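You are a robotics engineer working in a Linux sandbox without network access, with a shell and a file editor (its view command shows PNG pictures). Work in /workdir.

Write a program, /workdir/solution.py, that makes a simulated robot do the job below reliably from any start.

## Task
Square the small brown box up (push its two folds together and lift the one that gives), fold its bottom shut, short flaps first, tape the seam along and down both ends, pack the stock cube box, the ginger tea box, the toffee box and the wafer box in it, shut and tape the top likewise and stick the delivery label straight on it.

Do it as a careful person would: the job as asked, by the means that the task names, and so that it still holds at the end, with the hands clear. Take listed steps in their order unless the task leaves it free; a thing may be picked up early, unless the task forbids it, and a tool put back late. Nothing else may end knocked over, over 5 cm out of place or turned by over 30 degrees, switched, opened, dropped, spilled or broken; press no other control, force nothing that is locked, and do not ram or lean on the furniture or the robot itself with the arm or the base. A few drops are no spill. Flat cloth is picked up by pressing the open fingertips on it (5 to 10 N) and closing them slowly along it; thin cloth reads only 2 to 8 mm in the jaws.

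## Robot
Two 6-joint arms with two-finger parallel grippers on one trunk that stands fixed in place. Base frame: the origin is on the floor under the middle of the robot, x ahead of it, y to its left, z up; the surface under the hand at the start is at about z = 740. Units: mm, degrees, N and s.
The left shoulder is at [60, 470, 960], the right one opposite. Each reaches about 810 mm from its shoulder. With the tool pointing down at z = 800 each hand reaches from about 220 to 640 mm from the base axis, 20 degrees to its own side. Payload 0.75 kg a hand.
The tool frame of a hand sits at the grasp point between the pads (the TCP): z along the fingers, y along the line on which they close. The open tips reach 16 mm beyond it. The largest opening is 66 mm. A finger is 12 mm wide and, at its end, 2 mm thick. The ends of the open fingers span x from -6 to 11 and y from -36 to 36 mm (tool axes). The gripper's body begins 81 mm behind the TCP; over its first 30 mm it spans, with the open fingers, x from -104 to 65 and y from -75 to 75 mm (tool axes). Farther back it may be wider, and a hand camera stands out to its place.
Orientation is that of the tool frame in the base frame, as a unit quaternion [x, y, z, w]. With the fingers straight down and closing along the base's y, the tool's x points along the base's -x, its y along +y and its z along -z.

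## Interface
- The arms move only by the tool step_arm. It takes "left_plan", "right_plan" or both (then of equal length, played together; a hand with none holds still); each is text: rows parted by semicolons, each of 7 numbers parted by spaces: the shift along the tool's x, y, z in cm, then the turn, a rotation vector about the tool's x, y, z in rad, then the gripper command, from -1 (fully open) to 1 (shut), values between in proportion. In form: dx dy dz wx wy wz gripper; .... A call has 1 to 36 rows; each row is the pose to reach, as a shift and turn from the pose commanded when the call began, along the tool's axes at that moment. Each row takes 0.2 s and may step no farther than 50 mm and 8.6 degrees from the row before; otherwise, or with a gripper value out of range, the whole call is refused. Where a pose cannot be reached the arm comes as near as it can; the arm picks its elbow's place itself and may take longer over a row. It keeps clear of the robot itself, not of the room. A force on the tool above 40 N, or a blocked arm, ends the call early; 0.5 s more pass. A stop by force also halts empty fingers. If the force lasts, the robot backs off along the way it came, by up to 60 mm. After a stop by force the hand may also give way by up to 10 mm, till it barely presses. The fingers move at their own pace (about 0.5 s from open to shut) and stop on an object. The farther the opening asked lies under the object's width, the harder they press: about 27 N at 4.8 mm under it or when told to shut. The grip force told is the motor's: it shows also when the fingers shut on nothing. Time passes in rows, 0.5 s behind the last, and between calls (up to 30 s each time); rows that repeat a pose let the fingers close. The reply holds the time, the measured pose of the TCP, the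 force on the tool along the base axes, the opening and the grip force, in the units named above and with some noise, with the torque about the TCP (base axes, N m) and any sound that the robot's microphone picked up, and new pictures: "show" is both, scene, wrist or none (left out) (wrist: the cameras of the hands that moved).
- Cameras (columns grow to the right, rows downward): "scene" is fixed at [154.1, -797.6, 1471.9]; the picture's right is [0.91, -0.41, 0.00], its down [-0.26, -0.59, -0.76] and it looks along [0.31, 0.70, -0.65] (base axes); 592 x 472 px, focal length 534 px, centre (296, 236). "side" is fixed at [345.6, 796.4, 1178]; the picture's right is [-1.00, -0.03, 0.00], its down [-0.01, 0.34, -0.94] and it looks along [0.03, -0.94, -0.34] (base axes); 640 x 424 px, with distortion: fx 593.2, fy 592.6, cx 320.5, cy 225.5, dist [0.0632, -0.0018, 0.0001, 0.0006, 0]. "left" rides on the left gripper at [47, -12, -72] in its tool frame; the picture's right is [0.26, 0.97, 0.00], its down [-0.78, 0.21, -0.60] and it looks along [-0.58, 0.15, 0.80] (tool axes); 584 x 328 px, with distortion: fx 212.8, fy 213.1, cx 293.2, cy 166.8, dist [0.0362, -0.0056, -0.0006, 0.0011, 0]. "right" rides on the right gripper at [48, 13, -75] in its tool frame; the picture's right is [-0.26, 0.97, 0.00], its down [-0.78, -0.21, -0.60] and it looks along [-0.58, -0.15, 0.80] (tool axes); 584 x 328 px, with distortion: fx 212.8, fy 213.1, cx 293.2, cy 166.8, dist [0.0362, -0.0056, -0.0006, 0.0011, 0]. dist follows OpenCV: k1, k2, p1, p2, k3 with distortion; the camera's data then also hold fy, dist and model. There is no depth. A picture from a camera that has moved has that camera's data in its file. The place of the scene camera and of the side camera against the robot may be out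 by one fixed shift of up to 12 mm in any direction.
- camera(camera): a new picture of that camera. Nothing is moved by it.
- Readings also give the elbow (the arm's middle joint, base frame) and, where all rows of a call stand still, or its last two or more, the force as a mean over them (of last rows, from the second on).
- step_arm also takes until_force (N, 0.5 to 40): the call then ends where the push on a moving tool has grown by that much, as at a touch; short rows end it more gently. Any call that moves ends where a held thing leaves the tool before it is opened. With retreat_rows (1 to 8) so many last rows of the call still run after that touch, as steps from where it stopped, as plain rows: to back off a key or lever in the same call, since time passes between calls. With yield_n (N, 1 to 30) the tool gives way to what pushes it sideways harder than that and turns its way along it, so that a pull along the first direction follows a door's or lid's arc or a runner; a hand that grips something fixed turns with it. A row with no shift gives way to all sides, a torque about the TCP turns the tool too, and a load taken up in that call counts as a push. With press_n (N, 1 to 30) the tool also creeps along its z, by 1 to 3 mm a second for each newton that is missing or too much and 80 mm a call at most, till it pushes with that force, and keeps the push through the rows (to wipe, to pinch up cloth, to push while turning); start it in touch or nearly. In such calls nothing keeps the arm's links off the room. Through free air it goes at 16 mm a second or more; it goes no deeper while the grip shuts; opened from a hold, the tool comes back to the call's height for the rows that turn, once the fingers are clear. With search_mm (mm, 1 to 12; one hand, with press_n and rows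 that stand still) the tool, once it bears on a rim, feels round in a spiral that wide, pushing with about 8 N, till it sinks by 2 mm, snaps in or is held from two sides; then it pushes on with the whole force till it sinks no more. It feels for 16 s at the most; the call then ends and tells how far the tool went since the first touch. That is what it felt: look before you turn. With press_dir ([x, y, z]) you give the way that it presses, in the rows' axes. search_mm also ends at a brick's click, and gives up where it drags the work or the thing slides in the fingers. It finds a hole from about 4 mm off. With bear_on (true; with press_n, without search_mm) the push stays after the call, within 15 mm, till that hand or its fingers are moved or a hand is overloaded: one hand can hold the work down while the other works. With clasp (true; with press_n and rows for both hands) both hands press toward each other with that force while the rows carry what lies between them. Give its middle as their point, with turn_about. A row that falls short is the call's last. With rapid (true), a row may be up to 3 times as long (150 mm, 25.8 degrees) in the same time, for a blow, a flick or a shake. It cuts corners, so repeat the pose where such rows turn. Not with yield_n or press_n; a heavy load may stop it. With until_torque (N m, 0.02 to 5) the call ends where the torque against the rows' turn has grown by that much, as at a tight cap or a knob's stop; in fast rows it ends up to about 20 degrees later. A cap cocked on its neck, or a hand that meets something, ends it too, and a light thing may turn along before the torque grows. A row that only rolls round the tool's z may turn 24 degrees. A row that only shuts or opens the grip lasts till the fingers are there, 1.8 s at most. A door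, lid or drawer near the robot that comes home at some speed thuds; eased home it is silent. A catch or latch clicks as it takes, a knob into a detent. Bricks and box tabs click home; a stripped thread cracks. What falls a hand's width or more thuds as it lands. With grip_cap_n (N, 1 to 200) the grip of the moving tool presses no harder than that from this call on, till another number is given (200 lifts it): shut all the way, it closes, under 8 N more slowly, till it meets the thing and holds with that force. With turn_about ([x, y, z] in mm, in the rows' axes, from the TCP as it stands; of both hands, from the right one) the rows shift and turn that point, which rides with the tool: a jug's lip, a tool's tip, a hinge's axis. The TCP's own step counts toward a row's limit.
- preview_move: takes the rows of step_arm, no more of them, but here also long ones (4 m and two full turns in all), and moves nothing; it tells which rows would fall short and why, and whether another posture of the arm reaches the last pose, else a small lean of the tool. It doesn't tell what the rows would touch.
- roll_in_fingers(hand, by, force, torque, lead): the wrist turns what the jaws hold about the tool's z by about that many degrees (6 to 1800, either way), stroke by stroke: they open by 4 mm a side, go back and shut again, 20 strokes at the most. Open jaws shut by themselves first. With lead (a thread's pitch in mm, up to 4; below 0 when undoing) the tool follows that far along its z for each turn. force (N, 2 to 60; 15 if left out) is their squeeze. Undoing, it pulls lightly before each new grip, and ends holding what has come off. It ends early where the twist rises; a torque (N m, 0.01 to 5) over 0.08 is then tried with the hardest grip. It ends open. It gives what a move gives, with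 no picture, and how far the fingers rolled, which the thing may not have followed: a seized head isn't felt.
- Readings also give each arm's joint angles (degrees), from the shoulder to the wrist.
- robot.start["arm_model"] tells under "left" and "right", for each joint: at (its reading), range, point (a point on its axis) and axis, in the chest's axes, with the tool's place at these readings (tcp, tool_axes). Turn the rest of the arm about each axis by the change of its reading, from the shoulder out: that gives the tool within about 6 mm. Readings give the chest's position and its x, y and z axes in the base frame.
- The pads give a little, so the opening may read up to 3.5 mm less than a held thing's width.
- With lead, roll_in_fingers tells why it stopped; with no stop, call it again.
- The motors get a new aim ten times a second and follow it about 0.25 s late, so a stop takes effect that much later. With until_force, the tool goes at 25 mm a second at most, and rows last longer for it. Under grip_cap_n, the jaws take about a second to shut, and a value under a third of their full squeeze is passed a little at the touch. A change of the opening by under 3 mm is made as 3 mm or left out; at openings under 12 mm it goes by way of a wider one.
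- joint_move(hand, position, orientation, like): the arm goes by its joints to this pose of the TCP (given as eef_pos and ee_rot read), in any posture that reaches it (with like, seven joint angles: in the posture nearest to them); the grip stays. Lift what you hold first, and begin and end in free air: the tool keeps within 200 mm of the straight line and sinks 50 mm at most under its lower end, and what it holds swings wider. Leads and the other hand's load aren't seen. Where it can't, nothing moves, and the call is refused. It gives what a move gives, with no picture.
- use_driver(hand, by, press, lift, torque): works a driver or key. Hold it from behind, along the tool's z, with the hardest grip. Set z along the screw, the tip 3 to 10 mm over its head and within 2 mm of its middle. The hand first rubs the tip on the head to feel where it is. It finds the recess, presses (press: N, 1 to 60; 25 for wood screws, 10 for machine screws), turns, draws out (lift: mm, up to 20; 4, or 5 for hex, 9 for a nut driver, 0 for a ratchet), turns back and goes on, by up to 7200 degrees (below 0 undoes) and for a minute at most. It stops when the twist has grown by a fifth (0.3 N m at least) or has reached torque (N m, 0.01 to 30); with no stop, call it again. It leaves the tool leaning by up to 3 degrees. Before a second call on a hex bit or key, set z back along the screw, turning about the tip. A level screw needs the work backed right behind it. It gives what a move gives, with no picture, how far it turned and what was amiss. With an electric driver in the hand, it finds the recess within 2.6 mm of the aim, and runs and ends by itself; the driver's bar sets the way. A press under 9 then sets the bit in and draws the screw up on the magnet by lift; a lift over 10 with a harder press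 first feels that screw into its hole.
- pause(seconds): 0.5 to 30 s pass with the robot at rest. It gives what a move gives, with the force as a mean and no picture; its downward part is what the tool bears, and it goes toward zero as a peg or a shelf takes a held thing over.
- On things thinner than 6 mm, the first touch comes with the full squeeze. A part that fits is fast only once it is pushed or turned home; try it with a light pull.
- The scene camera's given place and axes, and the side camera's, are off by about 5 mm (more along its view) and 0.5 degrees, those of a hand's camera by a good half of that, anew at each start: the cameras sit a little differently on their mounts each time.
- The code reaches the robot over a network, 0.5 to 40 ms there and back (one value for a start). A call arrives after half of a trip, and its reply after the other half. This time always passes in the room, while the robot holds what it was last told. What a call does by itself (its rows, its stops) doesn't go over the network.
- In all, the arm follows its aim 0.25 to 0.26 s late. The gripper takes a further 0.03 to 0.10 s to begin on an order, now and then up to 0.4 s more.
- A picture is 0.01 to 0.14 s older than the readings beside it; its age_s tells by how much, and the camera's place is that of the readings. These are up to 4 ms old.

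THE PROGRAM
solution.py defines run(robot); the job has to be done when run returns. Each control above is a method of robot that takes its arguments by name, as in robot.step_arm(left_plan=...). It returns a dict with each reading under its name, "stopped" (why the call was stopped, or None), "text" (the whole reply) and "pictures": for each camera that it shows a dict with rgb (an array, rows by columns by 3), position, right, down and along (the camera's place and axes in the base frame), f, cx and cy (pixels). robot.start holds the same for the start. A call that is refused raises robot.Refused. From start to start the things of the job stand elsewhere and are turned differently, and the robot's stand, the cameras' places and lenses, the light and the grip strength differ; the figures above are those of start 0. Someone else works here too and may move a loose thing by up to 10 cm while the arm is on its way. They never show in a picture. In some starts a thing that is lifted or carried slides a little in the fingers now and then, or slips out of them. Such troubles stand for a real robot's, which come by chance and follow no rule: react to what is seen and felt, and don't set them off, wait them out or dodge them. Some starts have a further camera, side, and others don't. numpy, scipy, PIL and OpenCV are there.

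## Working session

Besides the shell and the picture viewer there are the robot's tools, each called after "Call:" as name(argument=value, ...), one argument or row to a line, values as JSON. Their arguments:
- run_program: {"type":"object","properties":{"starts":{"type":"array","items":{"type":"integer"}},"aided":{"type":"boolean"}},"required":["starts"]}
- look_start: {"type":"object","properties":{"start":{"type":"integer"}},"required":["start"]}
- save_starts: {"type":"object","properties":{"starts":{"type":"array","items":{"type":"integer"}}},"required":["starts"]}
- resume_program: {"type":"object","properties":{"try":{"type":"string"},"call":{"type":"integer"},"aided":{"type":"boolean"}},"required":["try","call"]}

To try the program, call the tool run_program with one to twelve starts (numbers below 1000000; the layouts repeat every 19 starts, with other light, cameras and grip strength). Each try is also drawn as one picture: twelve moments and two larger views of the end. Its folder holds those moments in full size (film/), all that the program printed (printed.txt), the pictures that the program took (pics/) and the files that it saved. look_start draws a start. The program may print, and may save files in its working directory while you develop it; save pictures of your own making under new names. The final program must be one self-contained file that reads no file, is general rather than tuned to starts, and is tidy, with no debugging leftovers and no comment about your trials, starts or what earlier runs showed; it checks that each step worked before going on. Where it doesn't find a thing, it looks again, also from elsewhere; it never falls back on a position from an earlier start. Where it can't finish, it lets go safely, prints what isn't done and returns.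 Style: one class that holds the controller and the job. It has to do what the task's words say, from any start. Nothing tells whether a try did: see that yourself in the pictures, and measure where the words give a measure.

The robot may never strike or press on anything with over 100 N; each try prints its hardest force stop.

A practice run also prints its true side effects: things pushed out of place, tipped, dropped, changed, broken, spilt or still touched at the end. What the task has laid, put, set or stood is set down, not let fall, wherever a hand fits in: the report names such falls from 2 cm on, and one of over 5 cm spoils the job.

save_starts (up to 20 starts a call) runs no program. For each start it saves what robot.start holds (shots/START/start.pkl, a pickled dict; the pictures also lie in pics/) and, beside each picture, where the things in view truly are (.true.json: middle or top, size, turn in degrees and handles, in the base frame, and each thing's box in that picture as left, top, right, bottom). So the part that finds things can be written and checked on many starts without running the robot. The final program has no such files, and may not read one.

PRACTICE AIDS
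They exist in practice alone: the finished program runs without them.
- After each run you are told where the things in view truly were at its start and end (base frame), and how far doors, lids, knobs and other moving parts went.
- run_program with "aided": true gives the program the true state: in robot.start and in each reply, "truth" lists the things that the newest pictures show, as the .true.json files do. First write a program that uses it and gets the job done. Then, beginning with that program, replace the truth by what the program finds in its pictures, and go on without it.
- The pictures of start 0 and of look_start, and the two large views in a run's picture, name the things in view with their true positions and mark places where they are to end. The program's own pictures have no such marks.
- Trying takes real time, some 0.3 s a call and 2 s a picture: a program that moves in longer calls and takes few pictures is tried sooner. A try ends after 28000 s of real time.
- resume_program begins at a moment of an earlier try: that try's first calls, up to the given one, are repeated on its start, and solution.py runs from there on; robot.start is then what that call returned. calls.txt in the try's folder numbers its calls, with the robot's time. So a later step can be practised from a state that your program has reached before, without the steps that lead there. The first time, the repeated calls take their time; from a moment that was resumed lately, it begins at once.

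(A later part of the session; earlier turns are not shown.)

Call:
run_program(
  starts=[7,21,25,30,35,27,13,17],
  aided=true,
)

```text
start 7: the program ran to its end; ended at 386 s after 153 calls; force stops 4, the hardest at 58 N; side effects: none; picture: runs/069_start7/film.png
truly, at the start (base frame, mm): small brown box middle [319.0, -153.0, 742.0], turned -80.0 degrees; stock cube box middle [330.0, 60.0, 755.0], turned -93.0 degrees; small brown box inside top [275.0, -161.0, 818.0], turned -80.0 degrees; ginger tea box middle [304.0, 259.0, 760.0], turned 74.0 degrees; toffee box middle [448.0, 64.0, 756.0], turned -40.0 degrees; wafer box middle [456.0, 219.0, 759.0], turned 21.0 degrees; delivery label middle [598.0, 136.0, 815.0], turned -113.0 degrees; small brown box left wall middle [313.0, -118.0, 748.0], turned to 2.0 degrees (shut 90.0, open 0.0); small brown box left top flap middle [397.0, -103.0, 748.0], turned to 0.0 degrees (shut 90.0, open 0.0); small brown box left bottom flap middle [229.0, -133.0, 748.0], turned to 0.0 degrees (shut 90.0, open 0.0); small brown box front top flap middle [407.0, -137.0, 742.0], turned to 0.0 degrees (shut 90.0, open 0.0); small brown box front bottom flap middle [232.0, -169.0, 742.0], turned to 0.0 degrees (shut 90.0, open 0.0); small brown box back wall middle [346.0, -300.0, 751.0], turned to 178.0 degrees (shut 90.0, open 0.0); small brown box back top flap middle [433.0, -285.0, 751.0], turned to 0.0 degrees (shut 90.0, open 0.0); label feeder middle [622.0, 126.0, 777.0], turned -113.0 degrees; small brown box back bottom flap middle [258.0, -316.0, 751.0], turned to 0.0 degrees (shut 90.0, open 0.0)
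truly, at the end (base frame, mm): small brown box middle [325.0, -69.0, 742.0], turned -72.0 degrees; stock cube box middle [267.0, 117.0, 755.0], turned -76.0 degrees; small brown box inside top [283.0, -83.0, 819.0], turned -72.0 degrees; ginger tea box middle [304.0, 259.0, 760.0], turned 74.0 degrees; toffee box middle [452.0, 68.0, 756.0], turned -47.0 degrees; wafer box middle [456.0, 219.0, 759.0], turned 21.0 degrees; delivery label middle [598.0, 136.0, 815.0], turned -113.0 degrees; red tape gun middle [509.0, -475.0, 769.0], turned 21.0 degrees; small brown box back bottom flap middle [288.0, -239.0, 751.0], turned to 0.5 degrees (shut 90.0, open 0.0); small brown box back wall middle [372.0, -211.0, 751.0], turned to 178.0 degrees (shut 90.0, open 0.0)
truly, parts that move: small brown box left wall turns from 90 (shut) to 0 (open) degrees: 2 at the start, 2 to 2.1 on the way, 2 at the end; small brown box left top flap turns from 90 (shut) to 0 (open) degrees: 0 at the start, 0 to 0.5 on the way, 0.3 at the end; small brown box left bottom flap turns from 90 (shut) to 0 (open) degrees: 0 at the start, 0 to 0.5 on the way, 0.3 at the end; small brown box front top flap turns from 90 (shut) to 0 (open) degrees: 0 at the start, -0.2 to 0.1 on the way, 0.1 at the end; small brown box front bottom flap turns from 90 (shut) to 0 (open) degrees: 0 at the start, -0.2 to 0.1 on the way, 0.1 at the end; small brown box back wall turns from 90 (shut) to 0 (open) degrees: 178 at the start, 178 to 178 on the way, 178 at the end; small brown box back top flap turns from 90 (shut) to 0 (open) degrees: 0 at the start, 0 to 0.7 on the way, 0.4 at the end; small brown box back bottom flap turns from 90 (shut) to 0 (open) degrees: 0 at the start, 0 to 0.6 on the way, 0.5 at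 the end
Could not square the box: a move was stopped in row 10 (right hand): the arm was blocked (hand on something outside); the commanded pose is now the measured one.
Could not square the box: a move was stopped in row 8 (left hand): the force on the tool passed its limit at 52 N (the readings are from after the stop); the commanded pose is now the measured one.
Could not square the box: a move was stopped in row 6 (left hand): the force on the tool passed its limit at 51 N (the readings are from after the stop); the commanded pose is now the measured one.
Could not square the box: a move was stopped in row 8 (left hand): the force on the tool passed its limit at 58 N (the readings are from after the stop); the commanded pose is now the measured one.
Could not square the box: a move was stopped in row 8 (left hand): the force on the tool passed its limit at 54 N (the readings are from after the stop); the commanded pose is now the measured one.
Not done: square the box, stand it up, shut and tape its bottom, turn it over, pack the first of the goods, pack the second of the goods, pack the third of the goods, pack the last of the goods, shut and tape the top, stick the label on, clear the hands.

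start 21: the program ran to its end; ended at 413 s after 164 calls; force stops 1, the hardest at 40 N; side effects: none; picture: runs/069_start21/film.png
truly, at the start (base frame, mm): small brown box middle [386.0, -202.0, 742.0], turned -112.0 degrees; stock cube box middle [398.0, -23.0, 755.0], turned -160.0 degrees; small brown box inside top [344.0, -186.0, 818.0], turned -112.0 degrees; ginger tea box middle [384.0, 144.0, 760.0], turned -175.0 degrees; toffee box middle [347.0, 271.0, 756.0], turned 96.0 degrees; wafer box middle [610.0, -57.0, 759.0], turned -71.0 degrees; delivery label middle [572.0, 94.0, 815.0], turned -84.0 degrees; small brown box back top flap middle [412.0, -374.0, 751.0], turned to 0.0 degrees (shut 90.0, open 0.0); small brown box back wall middle [330.0, -341.0, 751.0], turned to 178.0 degrees (shut 90.0, open 0.0); small brown box front top flap middle [468.0, -235.0, 742.0], turned to 0.0 degrees (shut 90.0, open 0.0); small brown box left top flap middle [478.0, -201.0, 748.0], turned to 0.0 degrees (shut 90.0, open 0.0); small brown box left wall middle [399.0, -170.0, 748.0], turned to 2.0 degrees (shut 90.0, open 0.0); small brown box back bottom flap middle [247.0, -308.0, 751.0], turned to 0.0 degrees (shut 90.0, open 0.0); small brown box right bottom flap middle [238.0, -342.0, 744.0], turned to -0.0 degrees (shut 90.0, open 0.0); red tape gun middle [401.0, -591.0, 769.0], turned 5.0 degrees; small brown box front bottom flap middle [303.0, -169.0, 742.0], turned to 0.0 degrees (shut 90.0, open 0.0)
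truly, at the end (base frame, mm): small brown box middle [407.0, -24.0, 742.0], turned -113.0 degrees; stock cube box middle [262.0, 100.0, 755.0], turned -58.0 degrees; small brown box inside top [366.0, -7.0, 818.0], turned -113.0 degrees; ginger tea box middle [389.0, 152.0, 760.0], turned 178.0 degrees; toffee box middle [347.0, 271.0, 756.0], turned 96.0 degrees; wafer box middle [610.0, -57.0, 759.0], turned -71.0 degrees; delivery label middle [572.0, 95.0, 815.0], turned -84.0 degrees; red tape gun middle [401.0, -591.0, 769.0], turned 5.0 degrees; small brown box back top flap middle [429.0, -197.0, 751.0], turned to 0.2 degrees (shut 90.0, open 0.0); small brown box back wall middle [347.0, -162.0, 751.0], turned to 178.0 degrees (shut 90.0, open 0.0)
truly, parts that move: small brown box back top flap turns from 90 (shut) to 0 (open) degrees: 0 at the start, 0 to 0.2 on the way, 0.2 at the end; small brown box back wall turns from 90 (shut) to 0 (open) degrees: 178 at the start, 178 to 178 on the way, 178 at the end; small brown box front top flap turns from 90 (shut) to 0 (open) degrees: 0 at the start, -0.7 to 0.4 on the way, -0.7 at the end; small brown box left top flap turns from 90 (shut) to 0 (open) degrees: 0 at the start, -0.1 to 1 on the way, 1 at the end; small brown box left wall turns from 90 (shut) to 0 (open) degrees: 2 at the start, 2 to 2.1 on the way, 2 at the end; small brown box back bottom flap turns from 90 (shut) to 0 (open) degrees: 0 at the start, 0 to 0.5 on the way, 0.5 at the end; small brown box right bottom flap turns from 90 (shut) to 0 (open) degrees: -0 at the start, -0.1 to -0 on the way, -0.1 at the end; small brown box front bottom flap turns from 90 (shut) to 0 (open) degrees: 0 at the start, 0 to 0.9 on the way, 0.6 at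 the end
Could not square the box: the fold has not risen.
Could not square the box: the fold has not risen.
Could not square the box: the box has sprung back.
Could not square the box: the box has sprung back.
Could not square the box: the fold has not risen.
Not done: square the box, stand it up, shut and tape its bottom, turn it over, pack the first of the goods, pack the second of the goods, pack the third of the goods, pack the last of the goods, shut and tape the top, stick the label on, clear the hands.

start 25: the program ran to its end; ended at 489 s after 191 calls; force stops 3, the hardest at 55 N; side effects: none; picture: runs/069_start25/film.png
truly, at the start (base frame, mm): small brown box middle [356.0, -196.0, 742.0], turned -115.0 degrees; stock cube box middle [252.0, 14.0, 755.0], turned 0.0 degrees; small brown box inside top [316.0, -177.0, 818.0], turned -115.0 degrees; ginger tea box middle [346.0, 242.0, 760.0], turned 15.0 degrees; toffee box middle [355.0, -10.0, 756.0], turned -8.0 degrees; wafer box middle [325.0, 135.0, 759.0], turned 126.0 degrees; delivery label middle [493.0, 44.0, 815.0], turned -73.0 degrees; label feeder middle [518.0, 51.0, 777.0], turned -73.0 degrees; small brown box left bottom flap middle [294.0, -128.0, 748.0], turned to 0.0 degrees (shut 90.0, open 0.0); small brown box back top flap middle [374.0, -370.0, 751.0], turned to 0.0 degrees (shut 90.0, open 0.0); small brown box back wall middle [293.0, -332.0, 751.0], turned to 178.0 degrees (shut 90.0, open 0.0); small brown box right top flap middle [356.0, -400.0, 744.0], turned to -0.0 degrees (shut 90.0, open 0.0); small brown box front top flap middle [437.0, -234.0, 742.0], turned to 0.0 degrees (shut 90.0, open 0.0); small brown box left top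 flap middle [448.0, -200.0, 748.0], turned to 0.0 degrees (shut 90.0, open 0.0); small brown box right wall middle [278.0, -364.0, 744.0], turned to 2.0 degrees (shut 90.0, open 0.0); small brown box left wall middle [371.0, -164.0, 748.0], turned to 2.0 degrees (shut 90.0, open 0.0)
truly, at the end (base frame, mm): small brown box middle [397.0, -11.0, 742.0], turned -97.0 degrees; stock cube box middle [452.0, 172.0, 755.0], turned 118.0 degrees; small brown box inside top [353.0, -5.0, 818.0], turned -97.0 degrees; ginger tea box middle [346.0, 242.0, 760.0], turned 15.0 degrees; toffee box middle [494.0, 280.0, 756.0], turned -119.0 degrees; wafer box middle [327.0, 156.0, 759.0], turned 131.0 degrees; delivery label middle [537.0, 143.0, 815.0], turned -104.0 degrees; red tape gun middle [394.0, -576.0, 769.0], turned 27.0 degrees; small brown box right bottom flap middle [290.0, -184.0, 744.0], turned to 0.1 degrees (shut 90.0, open 0.0); small brown box right wall middle [374.0, -195.0, 744.0], turned to 2.0 degrees (shut 90.0, open 0.0)
truly, parts that move: small brown box left bottom flap turns from 90 (shut) to 0 (open) degrees: 0 at the start, 0 to 0.4 on the way, 0.1 at the end; small brown box back top flap turns from 90 (shut) to 0 (open) degrees: 0 at the start, 0 to 0.5 on the way, 0.5 at the end; small brown box back wall turns from 90 (shut) to 0 (open) degrees: 178 at the start, 178 to 178 on the way, 178 at the end; small brown box right top flap turns from 90 (shut) to 0 (open) degrees: -0 at the start, -0.3 to -0 on the way, -0.1 at the end; small brown box front top flap turns from 90 (shut) to 0 (open) degrees: 0 at the start, -1 to 1.1 on the way, -0.9 at the end; small brown box left top flap turns from 90 (shut) to 0 (open) degrees: 0 at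 the start, -0.8 to 1.3 on the way, 1.3 at the end; small brown box right wall turns from 90 (shut) to 0 (open) degrees: 2 at the start, 2 to 2 on the way, 2 at the end; small brown box left wall turns from 90 (shut) to 0 (open) degrees: 2 at the start, 2 to 2.1 on the way, 2 at the end
Could not square the box: a move was stopped in row 10 (right hand): the arm was blocked (hand on something outside); the commanded pose is now the measured one.
Could not square the box: the fold has not risen.
Could not square the box: a move was stopped in row 10 (right hand): the force on the tool passed its limit at 40 N (the readings are from after the stop); the commanded pose is now the measured one.
Could not square the box: a move was stopped in row 10 (right hand): the force on the tool passed its limit at 40 N (the readings are from after the stop); the commanded pose is now the measured one.
Could not square the box: the fold has not risen.
Not done: square the box, stand it up, shut and tape its bottom, turn it over, pack the first of the goods, pack the second of the goods, pack the third of the goods, pack the last of the goods, shut and tape the top, stick the label on, clear the hands.

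start 30: the program ran to its end; ended at 568 s after 200 calls; force stops 1, the hardest at 40 N; side effects: none; picture: runs/069_start30/film.png
truly, at the start (base frame, mm): small brown box middle [399.0, -94.0, 742.0], turned -107.0 degrees; stock cube box middle [231.0, 85.0, 755.0], turned 1.0 degrees; small brown box inside top [356.0, -81.0, 818.0], turned -107.0 degrees; ginger tea box middle [359.0, 99.0, 760.0], turned 164.0 degrees; toffee box middle [330.0, 294.0, 756.0], turned -62.0 degrees; wafer box middle [295.0, 193.0, 759.0], turned -5.0 degrees; delivery label middle [482.0, 155.0, 815.0], turned -61.0 degrees; label feeder middle [505.0, 167.0, 777.0], turned -61.0 degrees; small brown box front bottom flap middle [314.0, -68.0, 742.0], turned to 0.0 degrees (shut 90.0, open 0.0); small brown box left bottom flap middle [328.0, -36.0, 748.0], turned to 0.0 degrees (shut 90.0, open 0.0); small brown box back bottom flap middle [270.0, -211.0, 751.0], turned to 0.0 degrees (shut 90.0, open 0.0); small brown box left wall middle [409.0, -61.0, 748.0], turned to 2.0 degrees (shut 90.0, open 0.0); small brown box back wall middle [355.0, -237.0, 751.0], turned to 178.0 degrees (shut 90.0, open 0.0); small brown box right bottom flap middle [263.0, -246.0, 744.0], turned to -0.0 degrees (shut 90.0, open 0.0); small brown box right wall middle [344.0, -271.0, 744.0], turned to 2.0 degrees (shut 90.0, open 0.0); small brown box front top flap middle [484.0, -121.0, 742.0], turned to 0.0 degrees (shut 90.0, open 0.0)
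truly, at the end (base frame, mm): small brown box middle [314.0, 37.0, 742.0], turned -87.0 degrees; stock cube box middle [218.0, 163.0, 755.0], turned 4.0 degrees; small brown box inside top [270.0, 35.0, 818.0], turned -87.0 degrees; ginger tea box middle [445.0, 286.0, 760.0], turned -164.0 degrees; toffee box middle [330.0, 294.0, 756.0], turned -62.0 degrees; wafer box middle [266.0, 213.0, 759.0], turned -30.0 degrees; delivery label middle [482.0, 155.0, 815.0], turned -61.0 degrees; red tape gun middle [346.0, -496.0, 769.0], turned 3.0 degrees
truly, parts that move: small brown box front bottom flap turns from 90 (shut) to 0 (open) degrees: 0 at the start, 0 to 0 on the way, 0 at the end; small brown box left bottom flap turns from 90 (shut) to 0 (open) degrees: 0 at the start, 0 to 0.4 on the way, 0.3 at the end; small brown box back bottom flap turns from 90 (shut) to 0 (open) degrees: 0 at the start, 0 to 0.2 on the way, 0.2 at the end; small brown box left wall turns from 90 (shut) to 0 (open) degrees: 2 at the start, 2 to 2 on the way, 2 at the end; small brown box back wall turns from 90 (shut) to 0 (open) degrees: 178 at the start, 178 to 178 on the way, 178 at the end; small brown box right bottom flap turns from 90 (shut) to 0 (open) degrees: -0 at the start, -0 to 0.2 on the way, 0.1 at the end; small brown box right wall turns from 90 (shut) to 0 (open) degrees: 2 at the start, 2 to 2 on the way, 2 at the end; small brown box front top flap turns from 90 (shut) to 0 (open) degrees: 0 at the start, 0 to 0 on the way, 0 at the end
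Could not square the box: a move was stopped in row 10 (right hand): the force on the tool passed its limit at 40 N (the readings are from after the stop); the commanded pose is now the measured one.
Could not square the box: the box has sprung back.
Could not square the box: the box has sprung back.
Could not square the box: the box has sprung back.
Could not square the box: there is no free spot for the wafer box.
Not done: square the box, stand it up, shut and tape its bottom, turn it over, pack the first of the goods, pack the second of the goods, pack the third of the goods, pack the last of the goods, shut and tape the top, stick the label on, clear the hands.

start 35: the program ran to its end; ended at 584 s after 185 calls; force stops 5, the hardest at 54 N; side effects: none; picture: runs/069_start35/film.png
truly, at the start (base frame, mm): small brown box middle [385.0, -172.0, 742.0], turned -81.0 degrees; stock cube box middle [573.0, -48.0, 755.0], turned -34.0 degrees; small brown box inside top [341.0, -179.0, 818.0], turned -81.0 degrees; ginger tea box middle [416.0, 97.0, 760.0], turned -3.0 degrees; toffee box middle [485.0, 173.0, 756.0], turned -11.0 degrees; wafer box middle [441.0, 8.0, 759.0], turned 174.0 degrees; delivery label middle [642.0, 94.0, 815.0], turned -89.0 degrees; small brown box back wall middle [408.0, -320.0, 751.0], turned to 178.0 degrees (shut 90.0, open 0.0); small brown box right wall middle [414.0, -355.0, 744.0], turned to 2.0 degrees (shut 90.0, open 0.0); small brown box back top flap middle [496.0, -306.0, 751.0], turned to 0.0 degrees (shut 90.0, open 0.0); small brown box back bottom flap middle [321.0, -334.0, 751.0], turned to 0.0 degrees (shut 90.0, open 0.0); small brown box right top flap middle [498.0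, -341.0, 744.0], turned to -0.0 degrees (shut 90.0, open 0.0); small brown box right bottom flap middle [330.0, -368.0, 744.0], turned to -0.0 degrees (shut 90.0, open 0.0); small brown box left wall middle [379.0, -137.0, 748.0], turned to 2.0 degrees (shut 90.0, open 0.0); small brown box front top flap middle [472.0, -158.0, 742.0], turned to 0.0 degrees (shut 90.0, open 0.0); small brown box front bottom flap middle [297.0, -186.0, 742.0], turned to 0.0 degrees (shut 90.0, open 0.0)
truly, at the end (base frame, mm): small brown box middle [415.0, -86.0, 756.0], turned -73.0 degrees; stock cube box middle [576.0, -46.0, 755.0], turned -37.0 degrees; small brown box inside top [366.0, -104.0, 828.0], turned -73.0 degrees; ginger tea box middle [478.0, 284.0, 760.0], turned 16.0 degrees; toffee box middle [485.0, 173.0, 756.0], turned -11.0 degrees; wafer box middle [386.0, 203.0, 759.0], turned -119.0 degrees; delivery label middle [642.0, 94.0, 815.0], turned -89.0 degrees; small brown box right bottom flap middle [390.0, -288.0, 745.0], turned to 1.4 degrees (shut 90.0, open 0.0); small brown box back bottom flap middle [375.0, -256.0, 752.0], turned to -1.1 degrees (shut 90.0, open 0.0); small brown box right wall middle [470.0, -263.0, 752.0], turned to 2.0 degrees (shut 90.0, open 0.0); small brown box back wall middle [459.0, -230.0, 760.0], turned to 178.0 degrees (shut 90.0, open 0.0)
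truly, parts that move: small brown box back wall turns from 90 (shut) to 0 (open) degrees: 178 at the start, 178 to 178 on the way, 178 at the end; small brown box right wall turns from 90 (shut) to 0 (open) degrees: 2 at the start, 2 to 2 on the way, 2 at the end; small brown box back top flap turns from 90 (shut) to 0 (open) degrees: 0 at the start, -0.4 to 0.6 on the way, -0.4 at the end; small brown box back bottom flap turns from 90 (shut) to 0 (open) degrees: 0 at the start, -1.1 to 0.3 on the way, -1.1 at the end; small brown box right top flap turns from 90 (shut) to 0 (open) degrees: -0 at the start, -0.2 to 0.6 on the way, 0.6 at the end; small brown box right bottom flap turns from 90 (shut) to 0 (open) degrees: -0 at the start, -0 to 1.4 on the way, 1.4 at the end; small brown box left wall turns from 90 (shut) to 0 (open) degrees: 2 at the start, 2 to 2 on the way, 2 at the end; small brown box front top flap turns from 90 (shut) to 0 (open) degrees: 0 at the start, -0.2 to 1.9 on the way, 1.9 at the end
Could not square the box: a move was stopped in row 6 (left hand): the force on the tool passed its limit at 53 N (the readings are from after the stop); the commanded pose is now the measured one.
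Could not square the box: a move was stopped in row 7 (left hand): the force on the tool passed its limit at 50 N (the readings are from after the stop); the commanded pose is now the measured one.
Could not square the box: a move was stopped in row 7 (left hand): the force on the tool passed its limit at 54 N (the readings are from after the stop); the commanded pose is now the measured one.
Could not square the box: a move was stopped in row 7 (left hand): the force on the tool passed its limit at 48 N (the readings are from after the stop); the commanded pose is now the measured one.
Could not square the box: a move was stopped in row 7 (left hand): the force on the tool passed its limit at 45 N (the readings are from after the stop); the commanded pose is now the measured one.
Not done: square the box, stand it up, shut and tape its bottom, turn it over, pack the first of the goods, pack the second of the goods, pack the third of the goods, pack the last of the goods, shut and tape the top, stick the label on, clear the hands.

start 27: the program ran to its end; ended at 449 s after 177 calls; force stops 5, the hardest at 56 N; side effects: none; picture: runs/069_start27/film.png
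truly, at the start (base frame, mm): small brown box middle [414.0, -150.0, 742.0], turned -74.0 degrees; stock cube box middle [296.0, 34.0, 755.0], turned 16.0 degrees; small brown box inside top [371.0, -163.0, 818.0], turned -74.0 degrees; ginger tea box middle [241.0, 159.0, 760.0], turned -3.0 degrees; toffee box middle [415.0, 35.0, 756.0], turned -84.0 degrees; wafer box middle [404.0, 218.0, 759.0], turned 154.0 degrees; delivery label middle [540.0, 58.0, 815.0], turned -55.0 degrees; small brown box back bottom flap middle [371.0, -319.0, 751.0], turned to 0.0 degrees (shut 90.0, open 0.0); small brown box back wall middle [456.0, -294.0, 751.0], turned to 178.0 degrees (shut 90.0, open 0.0); small brown box front bottom flap middle [328.0, -175.0, 742.0], turned to 0.0 degrees (shut 90.0, open 0.0); small brown box left bottom flap middle [322.0, -140.0, 748.0], turned to 0.0 degrees (shut 90.0, open 0.0); small brown box left wall middle [404.0, -116.0, 748.0], turned to 2.0 degrees (shut 90.0, open 0.0); small brown box right bottom flap middle [384.0, -351.0, 744.0], turned to -0.0 degrees (shut 90.0, open 0.0); small brown box right wall middle [466.0, -328.0, 744.0], turned to 2.0 degrees (shut 90.0, open 0.0); small brown box back top flap middle [541.0, -269.0, 751.0], turned to 0.0 degrees (shut 90.0, open 0.0); small brown box front top flap middle [499.0, -125.0, 742.0], turned to 0.0 degrees (shut 90.0, open 0.0)
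truly, at the end (base frame, mm): small brown box middle [408.0, -73.0, 742.0], turned -73.0 degrees; stock cube box middle [265.0, 79.0, 755.0], turned 15.0 degrees; small brown box inside top [365.0, -86.0, 818.0], turned -73.0 degrees; ginger tea box middle [241.0, 159.0, 760.0], turned -3.0 degrees; toffee box middle [399.0, 91.0, 756.0], turned -73.0 degrees; wafer box middle [404.0, 218.0, 759.0], turned 154.0 degrees; delivery label middle [540.0, 58.0, 815.0], turned -55.0 degrees; red tape gun middle [433.0, -515.0, 769.0], turned -1.0 degrees; small brown box right bottom flap middle [381.0, -275.0, 745.0], turned to 0.4 degrees (shut 90.0, open 0.0); small brown box back bottom flap middle [367.0, -242.0, 751.0], turned to -0.8 degrees (shut 90.0, open 0.0); small brown box right wall middle [462.0, -250.0, 744.0], turned to 2.0 degrees (shut 90.0, open 0.0); small brown box back wall middle [452.0, -216.0, 751.0], turned to 178.0 degrees (shut 90.0, open 0.0)
truly, parts that move: small brown box back bottom flap turns from 90 (shut) to 0 (open) degrees: 0 at the start, -0.8 to 0.5 on the way, -0.8 at the end; small brown box back wall turns from 90 (shut) to 0 (open) degrees: 178 at the start, 178 to 178 on the way, 178 at the end; small brown box front bottom flap turns from 90 (shut) to 0 (open) degrees: 0 at the start, -0.2 to 0.2 on the way, 0.2 at the end; small brown box left bottom flap turns from 90 (shut) to 0 (open) degrees: 0 at the start, 0 to 0.6 on the way, 0.6 at the end; small brown box left wall turns from 90 (shut) to 0 (open) degrees: 2 at the start, 2 to 2 on the way, 2 at the end; small brown box right bottom flap turns from 90 (shut) to 0 (open) degrees: -0 at the start, -0.1 to 0.4 on the way, 0.4 at the end; small brown box right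 wall turns from 90 (shut) to 0 (open) degrees: 2 at the start, 2 to 2 on the way, 2 at the end; small brown box back top flap turns from 90 (shut) to 0 (open) degrees: 0 at the start, -0.3 to 0.5 on the way, -0.2 at the end
Could not square the box: a move was stopped in row 6 (left hand): the force on the tool passed its limit at 56 N (the readings are from after the stop); the commanded pose is now the measured one.
Could not square the box: a move was stopped in row 6 (left hand): the force on the tool passed its limit at 45 N (the readings are from after the stop); the commanded pose is now the measured one.
Could not square the box: a move was stopped in row 6 (left hand): the force on the tool passed its limit at 54 N (the readings are from after the stop); the commanded pose is now the measured one.
Could not square the box: a move was stopped in row 7 (left hand): the force on the tool passed its limit at 48 N (the readings are from after the stop); the commanded pose is now the measured one.
Could not square the box: a move was stopped in row 6 (left hand): the force on the tool passed its limit at 50 N (the readings are from after the stop); the commanded pose is now the measured one.
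Not done: square the box, stand it up, shut and tape its bottom, turn it over, pack the first of the goods, pack the second of the goods, pack the third of the goods, pack the last of the goods, shut and tape the top, stick the label on, clear the hands.

start 13: the program ran to its end; ended at 485 s after 211 calls; force stops 0; side effects: none; picture: runs/069_start13/film.png
truly, at the start (base frame, mm): stock cube box middle [299.0, -30.0, 755.0], turned -13.0 degrees; small brown box inside top [371.0, -223.0, 818.0], turned -106.0 degrees; ginger tea box middle [273.0, 90.0, 760.0], turned 53.0 degrees; toffee box middle [449.0, -18.0, 756.0], turned 66.0 degrees; wafer box middle [518.0, 146.0, 759.0], turned -11.0 degrees; delivery label middle [596.0, 19.0, 815.0], turned -91.0 degrees; small brown box back wall middle [372.0, -380.0, 751.0], turned to 178.0 degrees (shut 90.0, open 0.0); small brown box back top flap middle [457.0, -405.0, 751.0], turned to 0.0 degrees (shut 90.0, open 0.0); small brown box right wall middle [362.0, -414.0, 744.0], turned to 2.0 degrees (shut 90.0, open 0.0); small brown box back bottom flap middle [287.0, -355.0, 751.0], turned to 0.0 degrees (shut 90.0, open 0.0); small brown box right top flap middle [444.0, -437.0, 744.0], turned to -0.0 degrees (shut 90.0, open 0.0); small brown box right bottom flap middle [281.0, -390.0, 744.0], turned to -0.0 degrees (shut 90.0, open 0.0); small brown box left wall middle [424.0, -202.0, 748.0], turned to 2.0 degrees (shut 90.0, open 0.0); small brown box front top flap middle [499.0, -261.0, 742.0], turned to 0.0 degrees (shut 90.0, open 0.0); small brown box front bottom flap middle [328.0, -211.0, 742.0], turned to 0.0 degrees (shut 90.0, open 0.0); small brown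 box left top flap middle [505.0, -226.0, 748.0], turned to 0.0 degrees (shut 90.0, open 0.0)
truly, at the end (base frame, mm): small brown box middle [331.0, -83.0, 742.0], turned -134.0 degrees; stock cube box middle [404.0, 118.0, 755.0], turned 15.0 degrees; small brown box inside top [299.0, -52.0, 818.0], turned -134.0 degrees; ginger tea box middle [269.0, 155.0, 760.0], turned 103.0 degrees; toffee box middle [358.0, 199.0, 756.0], turned 16.0 degrees; wafer box middle [518.0, 146.0, 759.0], turned -11.0 degrees; delivery label middle [596.0, 19.0, 815.0], turned -91.0 degrees; small brown box right top flap middle [263.0, -274.0, 744.0], turned to -0.0 degrees (shut 90.0, open 0.0); red tape gun middle [397.0, -664.0, 769.0], turned 21.0 degrees; small brown box back top flap middle [290.0, -252.0, 751.0], turned to 0.0 degrees (shut 90.0, open 0.0); small brown box right wall middle [202.0, -215.0, 744.0], turned to 2.0 degrees (shut 90.0, open 0.0); small brown box back wall middle [226.0, -190.0, 751.0], turned to 178.0 degrees (shut 90.0, open 0.0)
truly, parts that move: small brown box back wall turns from 90 (shut) to 0 (open) degrees: 178 at the start, 178 to 178 on the way, 178 at the end; small brown box back top flap turns from 90 (shut) to 0 (open) degrees: 0 at the start, 0 to 0 on the way, 0 at the end; small brown box right wall turns from 90 (shut) to 0 (open) degrees: 2 at the start, 2 to 2 on the way, 2 at the end; small brown box back bottom flap turns from 90 (shut) to 0 (open) degrees: 0 at the start, 0 to 0 on the way, 0 at the end; small brown box right top flap turns from 90 (shut) to 0 (open) degrees: -0 at the start, -0 to -0 on the way, -0 at the end; small brown box right bottom flap turns from 90 (shut) to 0 (open) degrees: -0 at the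 start, -0 to -0 on the way, -0 at the end; small brown box left wall turns from 90 (shut) to 0 (open) degrees: 2 at the start, 2 to 2 on the way, 2 at the end; small brown box front top flap turns from 90 (shut) to 0 (open) degrees: 0 at the start, 0 to 0 on the way, 0 at the end
Could not square the box: the right hand cannot get at its work.
Could not square the box: the right hand cannot get at its work.
Could not square the box: the right hand cannot get at its work.
Could not square the box: the right hand cannot get at its work.
Could not square the box: the right hand cannot get at its work.
Not done: square the box, stand it up, shut and tape its bottom, turn it over, pack the first of the goods, pack the second of the goods, pack the third of the goods, pack the last of the goods, shut and tape the top, stick the label on, clear the hands.

start 17: the program ran to its end; ended at 478 s after 186 calls; force stops 2, the hardest at 41 N; side effects: none; picture: runs/069_start17/film.png
truly, at the start (base frame, mm): small brown box middle [460.0, -143.0, 742.0], turned -124.0 degrees; stock cube box middle [283.0, -21.0, 755.0], turned 27.0 degrees; small brown box inside top [423.0, -118.0, 818.0], turned -124.0 degrees; ginger tea box middle [271.0, 144.0, 760.0], turned -119.0 degrees; toffee box middle [459.0, 93.0, 756.0], turned 177.0 degrees; wafer box middle [428.0, 205.0, 759.0], turned 154.0 degrees; delivery label middle [566.0, 138.0, 815.0], turned -107.0 degrees; small brown box back bottom flap middle [303.0, -217.0, 751.0], turned to 0.0 degrees (shut 90.0, open 0.0); small brown box front bottom flap middle [387.0, -93.0, 742.0], turned to 0.0 degrees (shut 90.0, open 0.0); small brown box left bottom flap middle [410.0, -66.0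, 748.0], turned to 0.0 degrees (shut 90.0, open 0.0); small brown box right bottom flap middle [287.0, -249.0, 744.0], turned to -0.0 degrees (shut 90.0, open 0.0); small brown box back wall middle [377.0, -267.0, 751.0], turned to 178.0 degrees (shut 90.0, open 0.0); small brown box left wall middle [480.0, -113.0, 748.0], turned to 2.0 degrees (shut 90.0, open 0.0); small brown box right wall middle [357.0, -296.0, 744.0], turned to 2.0 degrees (shut 90.0, open 0.0); label feeder middle [590.0, 130.0, 777.0], turned -107.0 degrees; small brown box back top flap middle [451.0, -317.0, 751.0], turned to 0.0 degrees (shut 90.0, open 0.0)
truly, at the end (base frame, mm): small brown box middle [495.0, 164.0, 742.0], turned -116.0 degrees; stock cube box middle [310.0, 242.0, 755.0], turned 151.0 degrees; small brown box inside top [455.0, 184.0, 818.0], turned -116.0 degrees; ginger tea box middle [271.0, 144.0, 760.0], turned -119.0 degrees; toffee box middle [517.0, 365.0, 756.0], turned -77.0 degrees; wafer box middle [558.0, 287.0, 759.0], turned 154.0 degrees; delivery label middle [668.0, 266.0, 815.0], turned -117.0 degrees; red tape gun middle [491.0, -488.0, 769.0], turned 26.0 degrees; small brown box left bottom flap middle [435.0, 233.0, 749.0], turned to -1.1 degrees (shut 90.0, open 0.0)
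truly, parts that move: small brown box back bottom flap turns from 90 (shut) to 0 (open) degrees: 0 at the start, 0 to 0.4 on the way, 0.3 at the end; small brown box front bottom flap turns from 90 (shut) to 0 (open) degrees: 0 at the start, 0 to 1.2 on the way, 1.2 at the end; small brown box left bottom flap turns from 90 (shut) to 0 (open) degrees: 0 at the start, -1.1 to 0.2 on the way, -1.1 at the end; small brown box right bottom flap turns from 90 (shut) to 0 (open) degrees: -0 at the start, -0 to 0.2 on the way, 0.1 at the end; small brown box back wall turns from 90 (shut) to 0 (open) degrees: 178 at the start, 178 to 178 on the way, 178 at the end; small brown box left wall turns from 90 (shut) to 0 (open) degrees: 2 at the start, 2 to 2 on the way, 2 at the end; small brown box right wall turns from 90 (shut) to 0 (open) degrees: 2 at the start, 2 to 2 on the way, 2 at the end; small brown box back top flap turns from 90 (shut) to 0 (open) degrees: 0 at the start, 0 to 0.5 on the way, 0.5 at the end
Could not square the box: a move was stopped in row 7 (right hand): the force on the tool passed its limit at 40 N (the readings are from after the stop); the commanded pose is now the measured one.
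Could not square the box: a move was stopped in row 10 (right hand): the force on the tool passed its limit at 41 N (the readings are from after the stop); the commanded pose is now the measured one.
Could not square the box: the box has sprung back.
Could not square the box: the right hand cannot get at its work.
Could not square the box: the right hand cannot get at its work.
Not done: square the box, stand it up, shut and tape its bottom, turn it over, pack the first of the goods, pack the second of the goods, pack the third of the goods, pack the last of the goods, shut and tape the top, stick the label on, clear the hands.
```

```bash
cd /workdir; sed -n 1,150p src/g_job.py
```

```text
    # -------------------------------------------------------------- making the box

    def box(self):
        return box_pose(self.stance, self.known[self.stance])

    def crease(self, flap):
        return hinge(flap, 0, self.known[self.stance][3])

    def squaring(self, x, ignore=()):
        """Both hands' ways for squaring a flat carton that lies at x, and their merit."""
        ignore = (*ignore, 'box', 'table')
        stops = [(heel / 3 + abs(slant - 30) / 4, heel, slant, side) for heel in (0, 10) for slant in (30, 20, 12, 36) for side in (1, -1)]
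        stop, left = self.choose('left', partial(squaring_stop, x), stops, ignore, 0)
        lifts = [(abs(y) / 10, y, side) for y in (0, -35, 35) for side in (1, -1)]
        lift, right = self.choose('right', partial(squaring_lift, x), lifts, ignore, OPEN)
        return {'left': stop, 'right': lift}, min(left, right)

    def standing(self, x, ignore=()):
        options = [(abs(along) / 5 + abs(abs(slant) - 20) / 8, along, slant, side)
                   for along in (0, -25, 25) for slant in (-30, -15, 0, 15, 22, 30, 37) for side in (1, -1)]
        return self.choose('right', partial(standing_up, x, box_pose('inverted', self.bench - CREEP)), options, (*ignore, 'box'), 50)

    def turning(self, x, filling, ignore=()):
        def script(hand, turn, rolls):
            return turning_over(hand, box_pose('inverted', x), box_pose('upright', filling), turn, rolls[hand])
        options = [(abs(left - 100) / 8 + right / 3, turn, dict(left=left, right=right))
                   for turn in (1, -1) for left in (100, 75, 125, 150) for right in (0, 12)]
        return self.choose_both(script, options, (0, OPEN), ignore)

    def sliding(self, stance, x, place, ignore=()):
        def script(hand, along, pitches):
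            return clasping(hand, box_pose(stance, x), box_pose(stance, place), 36 if stance == 'upright' else -30, along,
                            pitches[hand])
        options = [(abs(along) / 10 + (left + right - 18) / 4, along, dict(left=left, right=right))
                   for along in (0, -30, -60) for left in (9, 28) for right in (9, 28, 42)]
        return self.choose_both(script, options, (OPEN, OPEN), ignore)

    def closing(self, B, crease, ignore=()):
        options = [((turn - 38) / 1.5, side, turn) for side in (1, -1) for turn in (38, 46, 54)]
        return self.choose('left', partial(holding_long, B, crease), options, ('box', *ignore), OPEN)

    def course(self, stance, x, grip, ignore=()):
        """The tool's way when it tapes a box that stands at x, and its merit."""
        way = [taping(box_pose(stance, x), *step) @ grip for steps in taping_steps(stance, grip).values() for step in steps]
        return way, self.rate('right', way, ('box', 'tape gun', *ignore), 22, *gun_load(grip))[0]

    def choose_places(self):
        """Chooses where the box is shut and where it is filled."""
        def for_filling(x):
            yield min(2 * gap(footprint(x), fixed), (x[0] - self.table[0]) / 2 - 25)
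            yield self.turning(x, x, GOODS)[1] + 14

        def for_shutting(x):
            yield 2 * min(gap(footprint(x), fixed), gap(footprint(x - CREEP), fixed))
            yield (x[0] - self.table[0]) / 2 - 27
            yield self.course('upright', x, gun_grip(11), GOODS)[1] + 11
            yield self.course('inverted', x, gun_grip(11), GOODS)[1] + 11
            yield self.closing(box_pose('upright', x), hinge(LEFT), GOODS)[1] + 8
            yield self.sliding('upright', self.filling, x, GOODS)[1] + 12
            yield self.sliding('inverted', x, self.filling, GOODS)[1] + 12
        fixed = self.obstacles(('box', 'stand', 'shoulders', *GOODS))
        shifts = [(np.linalg.norm(shift) / 8, FILLING + shift) for shift in itertools.product((0, -15, 15, 30), (0, 15, 30, 45), (0, 6))]
        (self.filling,), _ = self.best(shifts, lambda x: least(for_filling(x)))
        shifts = [(np.linalg.norm(np.multiply(shift, [1, .7, 2])) / 10, BENCH + shift)
                  for shift in itertools.product((0, 10, -10, 20, 30), (0, -20, -40, -60, 20), (0, -3, -6, 3))]
        (self.bench,), _ = self.best(shifts, lambda x: least(for_shutting(x)))

    def choose_drag(self):
        """Where to press on the flat carton and how to draw it so that it can be squared and stood up."""
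        def merits(along, pull):
            x = dragged(flat, along, pull)
            if pull.any():
                yield 3 * (gap(flat_solids(x)[0], fixed) - min(room, 20)) + 30
                yield 3 * (x[0] - min(flat[0], self.table[0] + 105)) + 30
            yield self.standing(squared(x), GOODS)[1] + 6
            yield self.squaring(x, GOODS)[1] + (2 if pull.any() else 8)
        fixed, flat = self.obstacles(('box', 'stand', 'shoulders', *GOODS)), self.known['flat']
        room = gap(flat_solids(flat)[0], fixed)
        drags = [(4 + far / 20, along, rot(UP, toward) @ EX * far)
                 for along in (-130, 0, 130) for far in (40, 70, 100) for toward in range(0, 360, 45)]
        return self.best([(0, 0, 0 * EX)] + drags, lambda *o: least(merits(*o)))[0]

    def make_room(self, place):
        """Moves the goods that the box or the left hand would hit, if the carton is squared at this place."""
        def free(name, x):
            solid, = goods_solids(name, x)
            return gap(solid, areas) > 10 and all((block_distance(c, solid) - r).min() > 8 for c, r in lanes)
        areas = [footprint(self.bench - CREEP, 10), footprint(self.filling, 45)]
        areas += flat_solids(place) if np.abs(place - self.known['flat']).max() > 1 else []
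        ways = [ways['left'] for ways, _ in (self.squaring(place), self.sliding('upright', self.filling, self.bench, GOODS),
                                             *[self.turning(x, self.filling, GOODS) for x in (self.bench, self.filling)])]
        paths = [self.rate('left', way, ('box', 'table', *GOODS), 0)[1] for way in ways]
        lanes = [self.balls('left', path, 0) for path in paths if path is not None]
        for name in sorted(GOODS, key=lambda name: -self.known[name][1]):
            if not free(name, self.known[name]):
                self.shift_goods(name, [x for x in self.free_spots(name) if free(name, x)])

    def lay_out(self):
        """Clears the work place, and draws the flat carton to where both hands get at it."""
        self.choose_places()
        for _ in range(4):
            flat = self.see('right', 'flat')
            along, pull = self.choose_drag()
            self.make_room(dragged(flat, along, pull))
            if not pull.any():
                return
            way, _ = self.choose('right', partial(dragging, flat, along, pull), [(0, 0), (0, 60), (0, -60)], ('box', 'table'), 0)
            self.opening['right'] = 0
            self.reach('right', way, ('box', 'table'))
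            for leg, mm in ((way[1], 12), (way[2], 2), (way[3:], 6)):
                self.move({'right': leg}, mm=mm)

    def square(self):
        self.lay_out()
        ways, _ = self.squaring(self.see('right', 'flat'))
        (stop, lift), inward = ways.values(), -lying(self.known['flat'])[:3, 0]
        self.together(ways, (0, OPEN), ('box', 'table'))
        if not self.unmoved('right', 'flat'):
            raise Trouble('the box has been moved')
        self.both(ways, 1, 1, 8)
        self.move({'right': lift[2]}, mm=3)
        more = np.clip(8 - self.pressing('right', inward), 0, 6)
        self.move({'right': [shifted(T, more * inward) for T in lift[2:6]] + [lift[6]]}, mm=4)
        self.move({'right': lift[7:9]}, mm=8)
        self.move({'left': stop[2:5], 'right': lift[8:11]}, mm=6)
        self.move({'right': lift[11]}, mm=5)
        if self.pressing('right', -UP) < 2:
            raise Trouble('the fold has not risen')
        self.move({'left': stop[5:]}, mm=15)
        self.move({'right': lift[12:]}, mm=8)
        self.note('tube', squared(self.known['flat']))
        tube, views = self.see('right', 'tube'), [self.picture('right')]
        flat = self.search(views, flat_model, [self.known['flat']], [20, 20, 10])
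        if abs(tube[3]) > 30 or self.cover(views, flat_model(flat)) > self.cover(views, THINGS['tube']['model'](tube)):
            self.note('flat', flat)
            raise Trouble('the box has sprung back')

    def stand_up(self):
        """Stands the tube on its top flaps, so that its bottom is up."""
        way, _ = self.standing(self.known['tube'])
        self.opening['right'] = OPEN
        self.park('left')
        self.reach('right', way, ('box',))
        self.move({'right': way[1]}, mm=12)
        if not 1 < self.jaws('right', 0) < 12:
            self.jaws('right', OPEN)
            raise Trouble('the fingers missed the flap')
        self.move({'right': way[2:6]}, mm=12, deg=4)
        self.jaws('right', 50)
```

```bash
cd /workdir && ls runs/063_start7 runs/069_start21 | head -60; grep -n "MARK" runs/069_start21/log.txt; cat lg
```

```text
runs/063_start7:
004.pk
005.pk
007.pk
008.pk
011.pk
013.pk
015.pk
018.pk
021.pk
023.pk
026.pk
030.pk
032.pk
035.pk
038.pk
041.pk
044.pk
047.pk
049.pk
051.pk
055.pk
066.pk
077.pk
079.pk
086.pk
092.pk
104.pk
113.pk
115.pk
118.pk
122.pk
131.pk
136.pk
142.pk
158.pk
160.pk
161.pk
165.pk
169.pk
171.pk
173.pk
177.pk
186.pk
191.pk
197.pk
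212.pk
214.pk
215.pk
219.pk
223.pk
225.pk
227.pk
231.pk
240.pk
245.pk
251.pk
267.pk
269.pk
270.pk
1:MARK 0 call 0 t=0
38:MARK 1 call 45 t=122
82:MARK T83 call 83 t=216
102:MARK T100 call 100 t=256
128:MARK T123 call 123 t=312
153:MARK T145 call 145 t=365
172:MARK T161 call 161 t=403
176:MARK 2 call 164 t=413
#!/bin/bash
# lg run from to [regex to drop]
awk -v a=$2 -v b=$3 '{n=($1=="fit"||$1==">"||$1=="TROUBLE")?$2:($1!~/^[0-9]+$/)?m:$1; m=n; if(n+0>=a&&n+0<=b)print}' /workdir/runs/$1/log.txt | grep -Ev "${4:-travel.*\| *$}" | sed -E 's/ t=[0-9]+//; s/\/move//; s/^([0-9]+ |fit [0-9]+ )([a-z_]+\/)*([a-z_]+\/[a-z_]+:)/\1\3/; s/ w66.0| w65.9| w66.1| w0.0| w0.1//g; s/ \| *$//; s/ \|//g; s/-0([] ])/0\1/g; s/; the commanded.*//; s/a move ended early: //'
```

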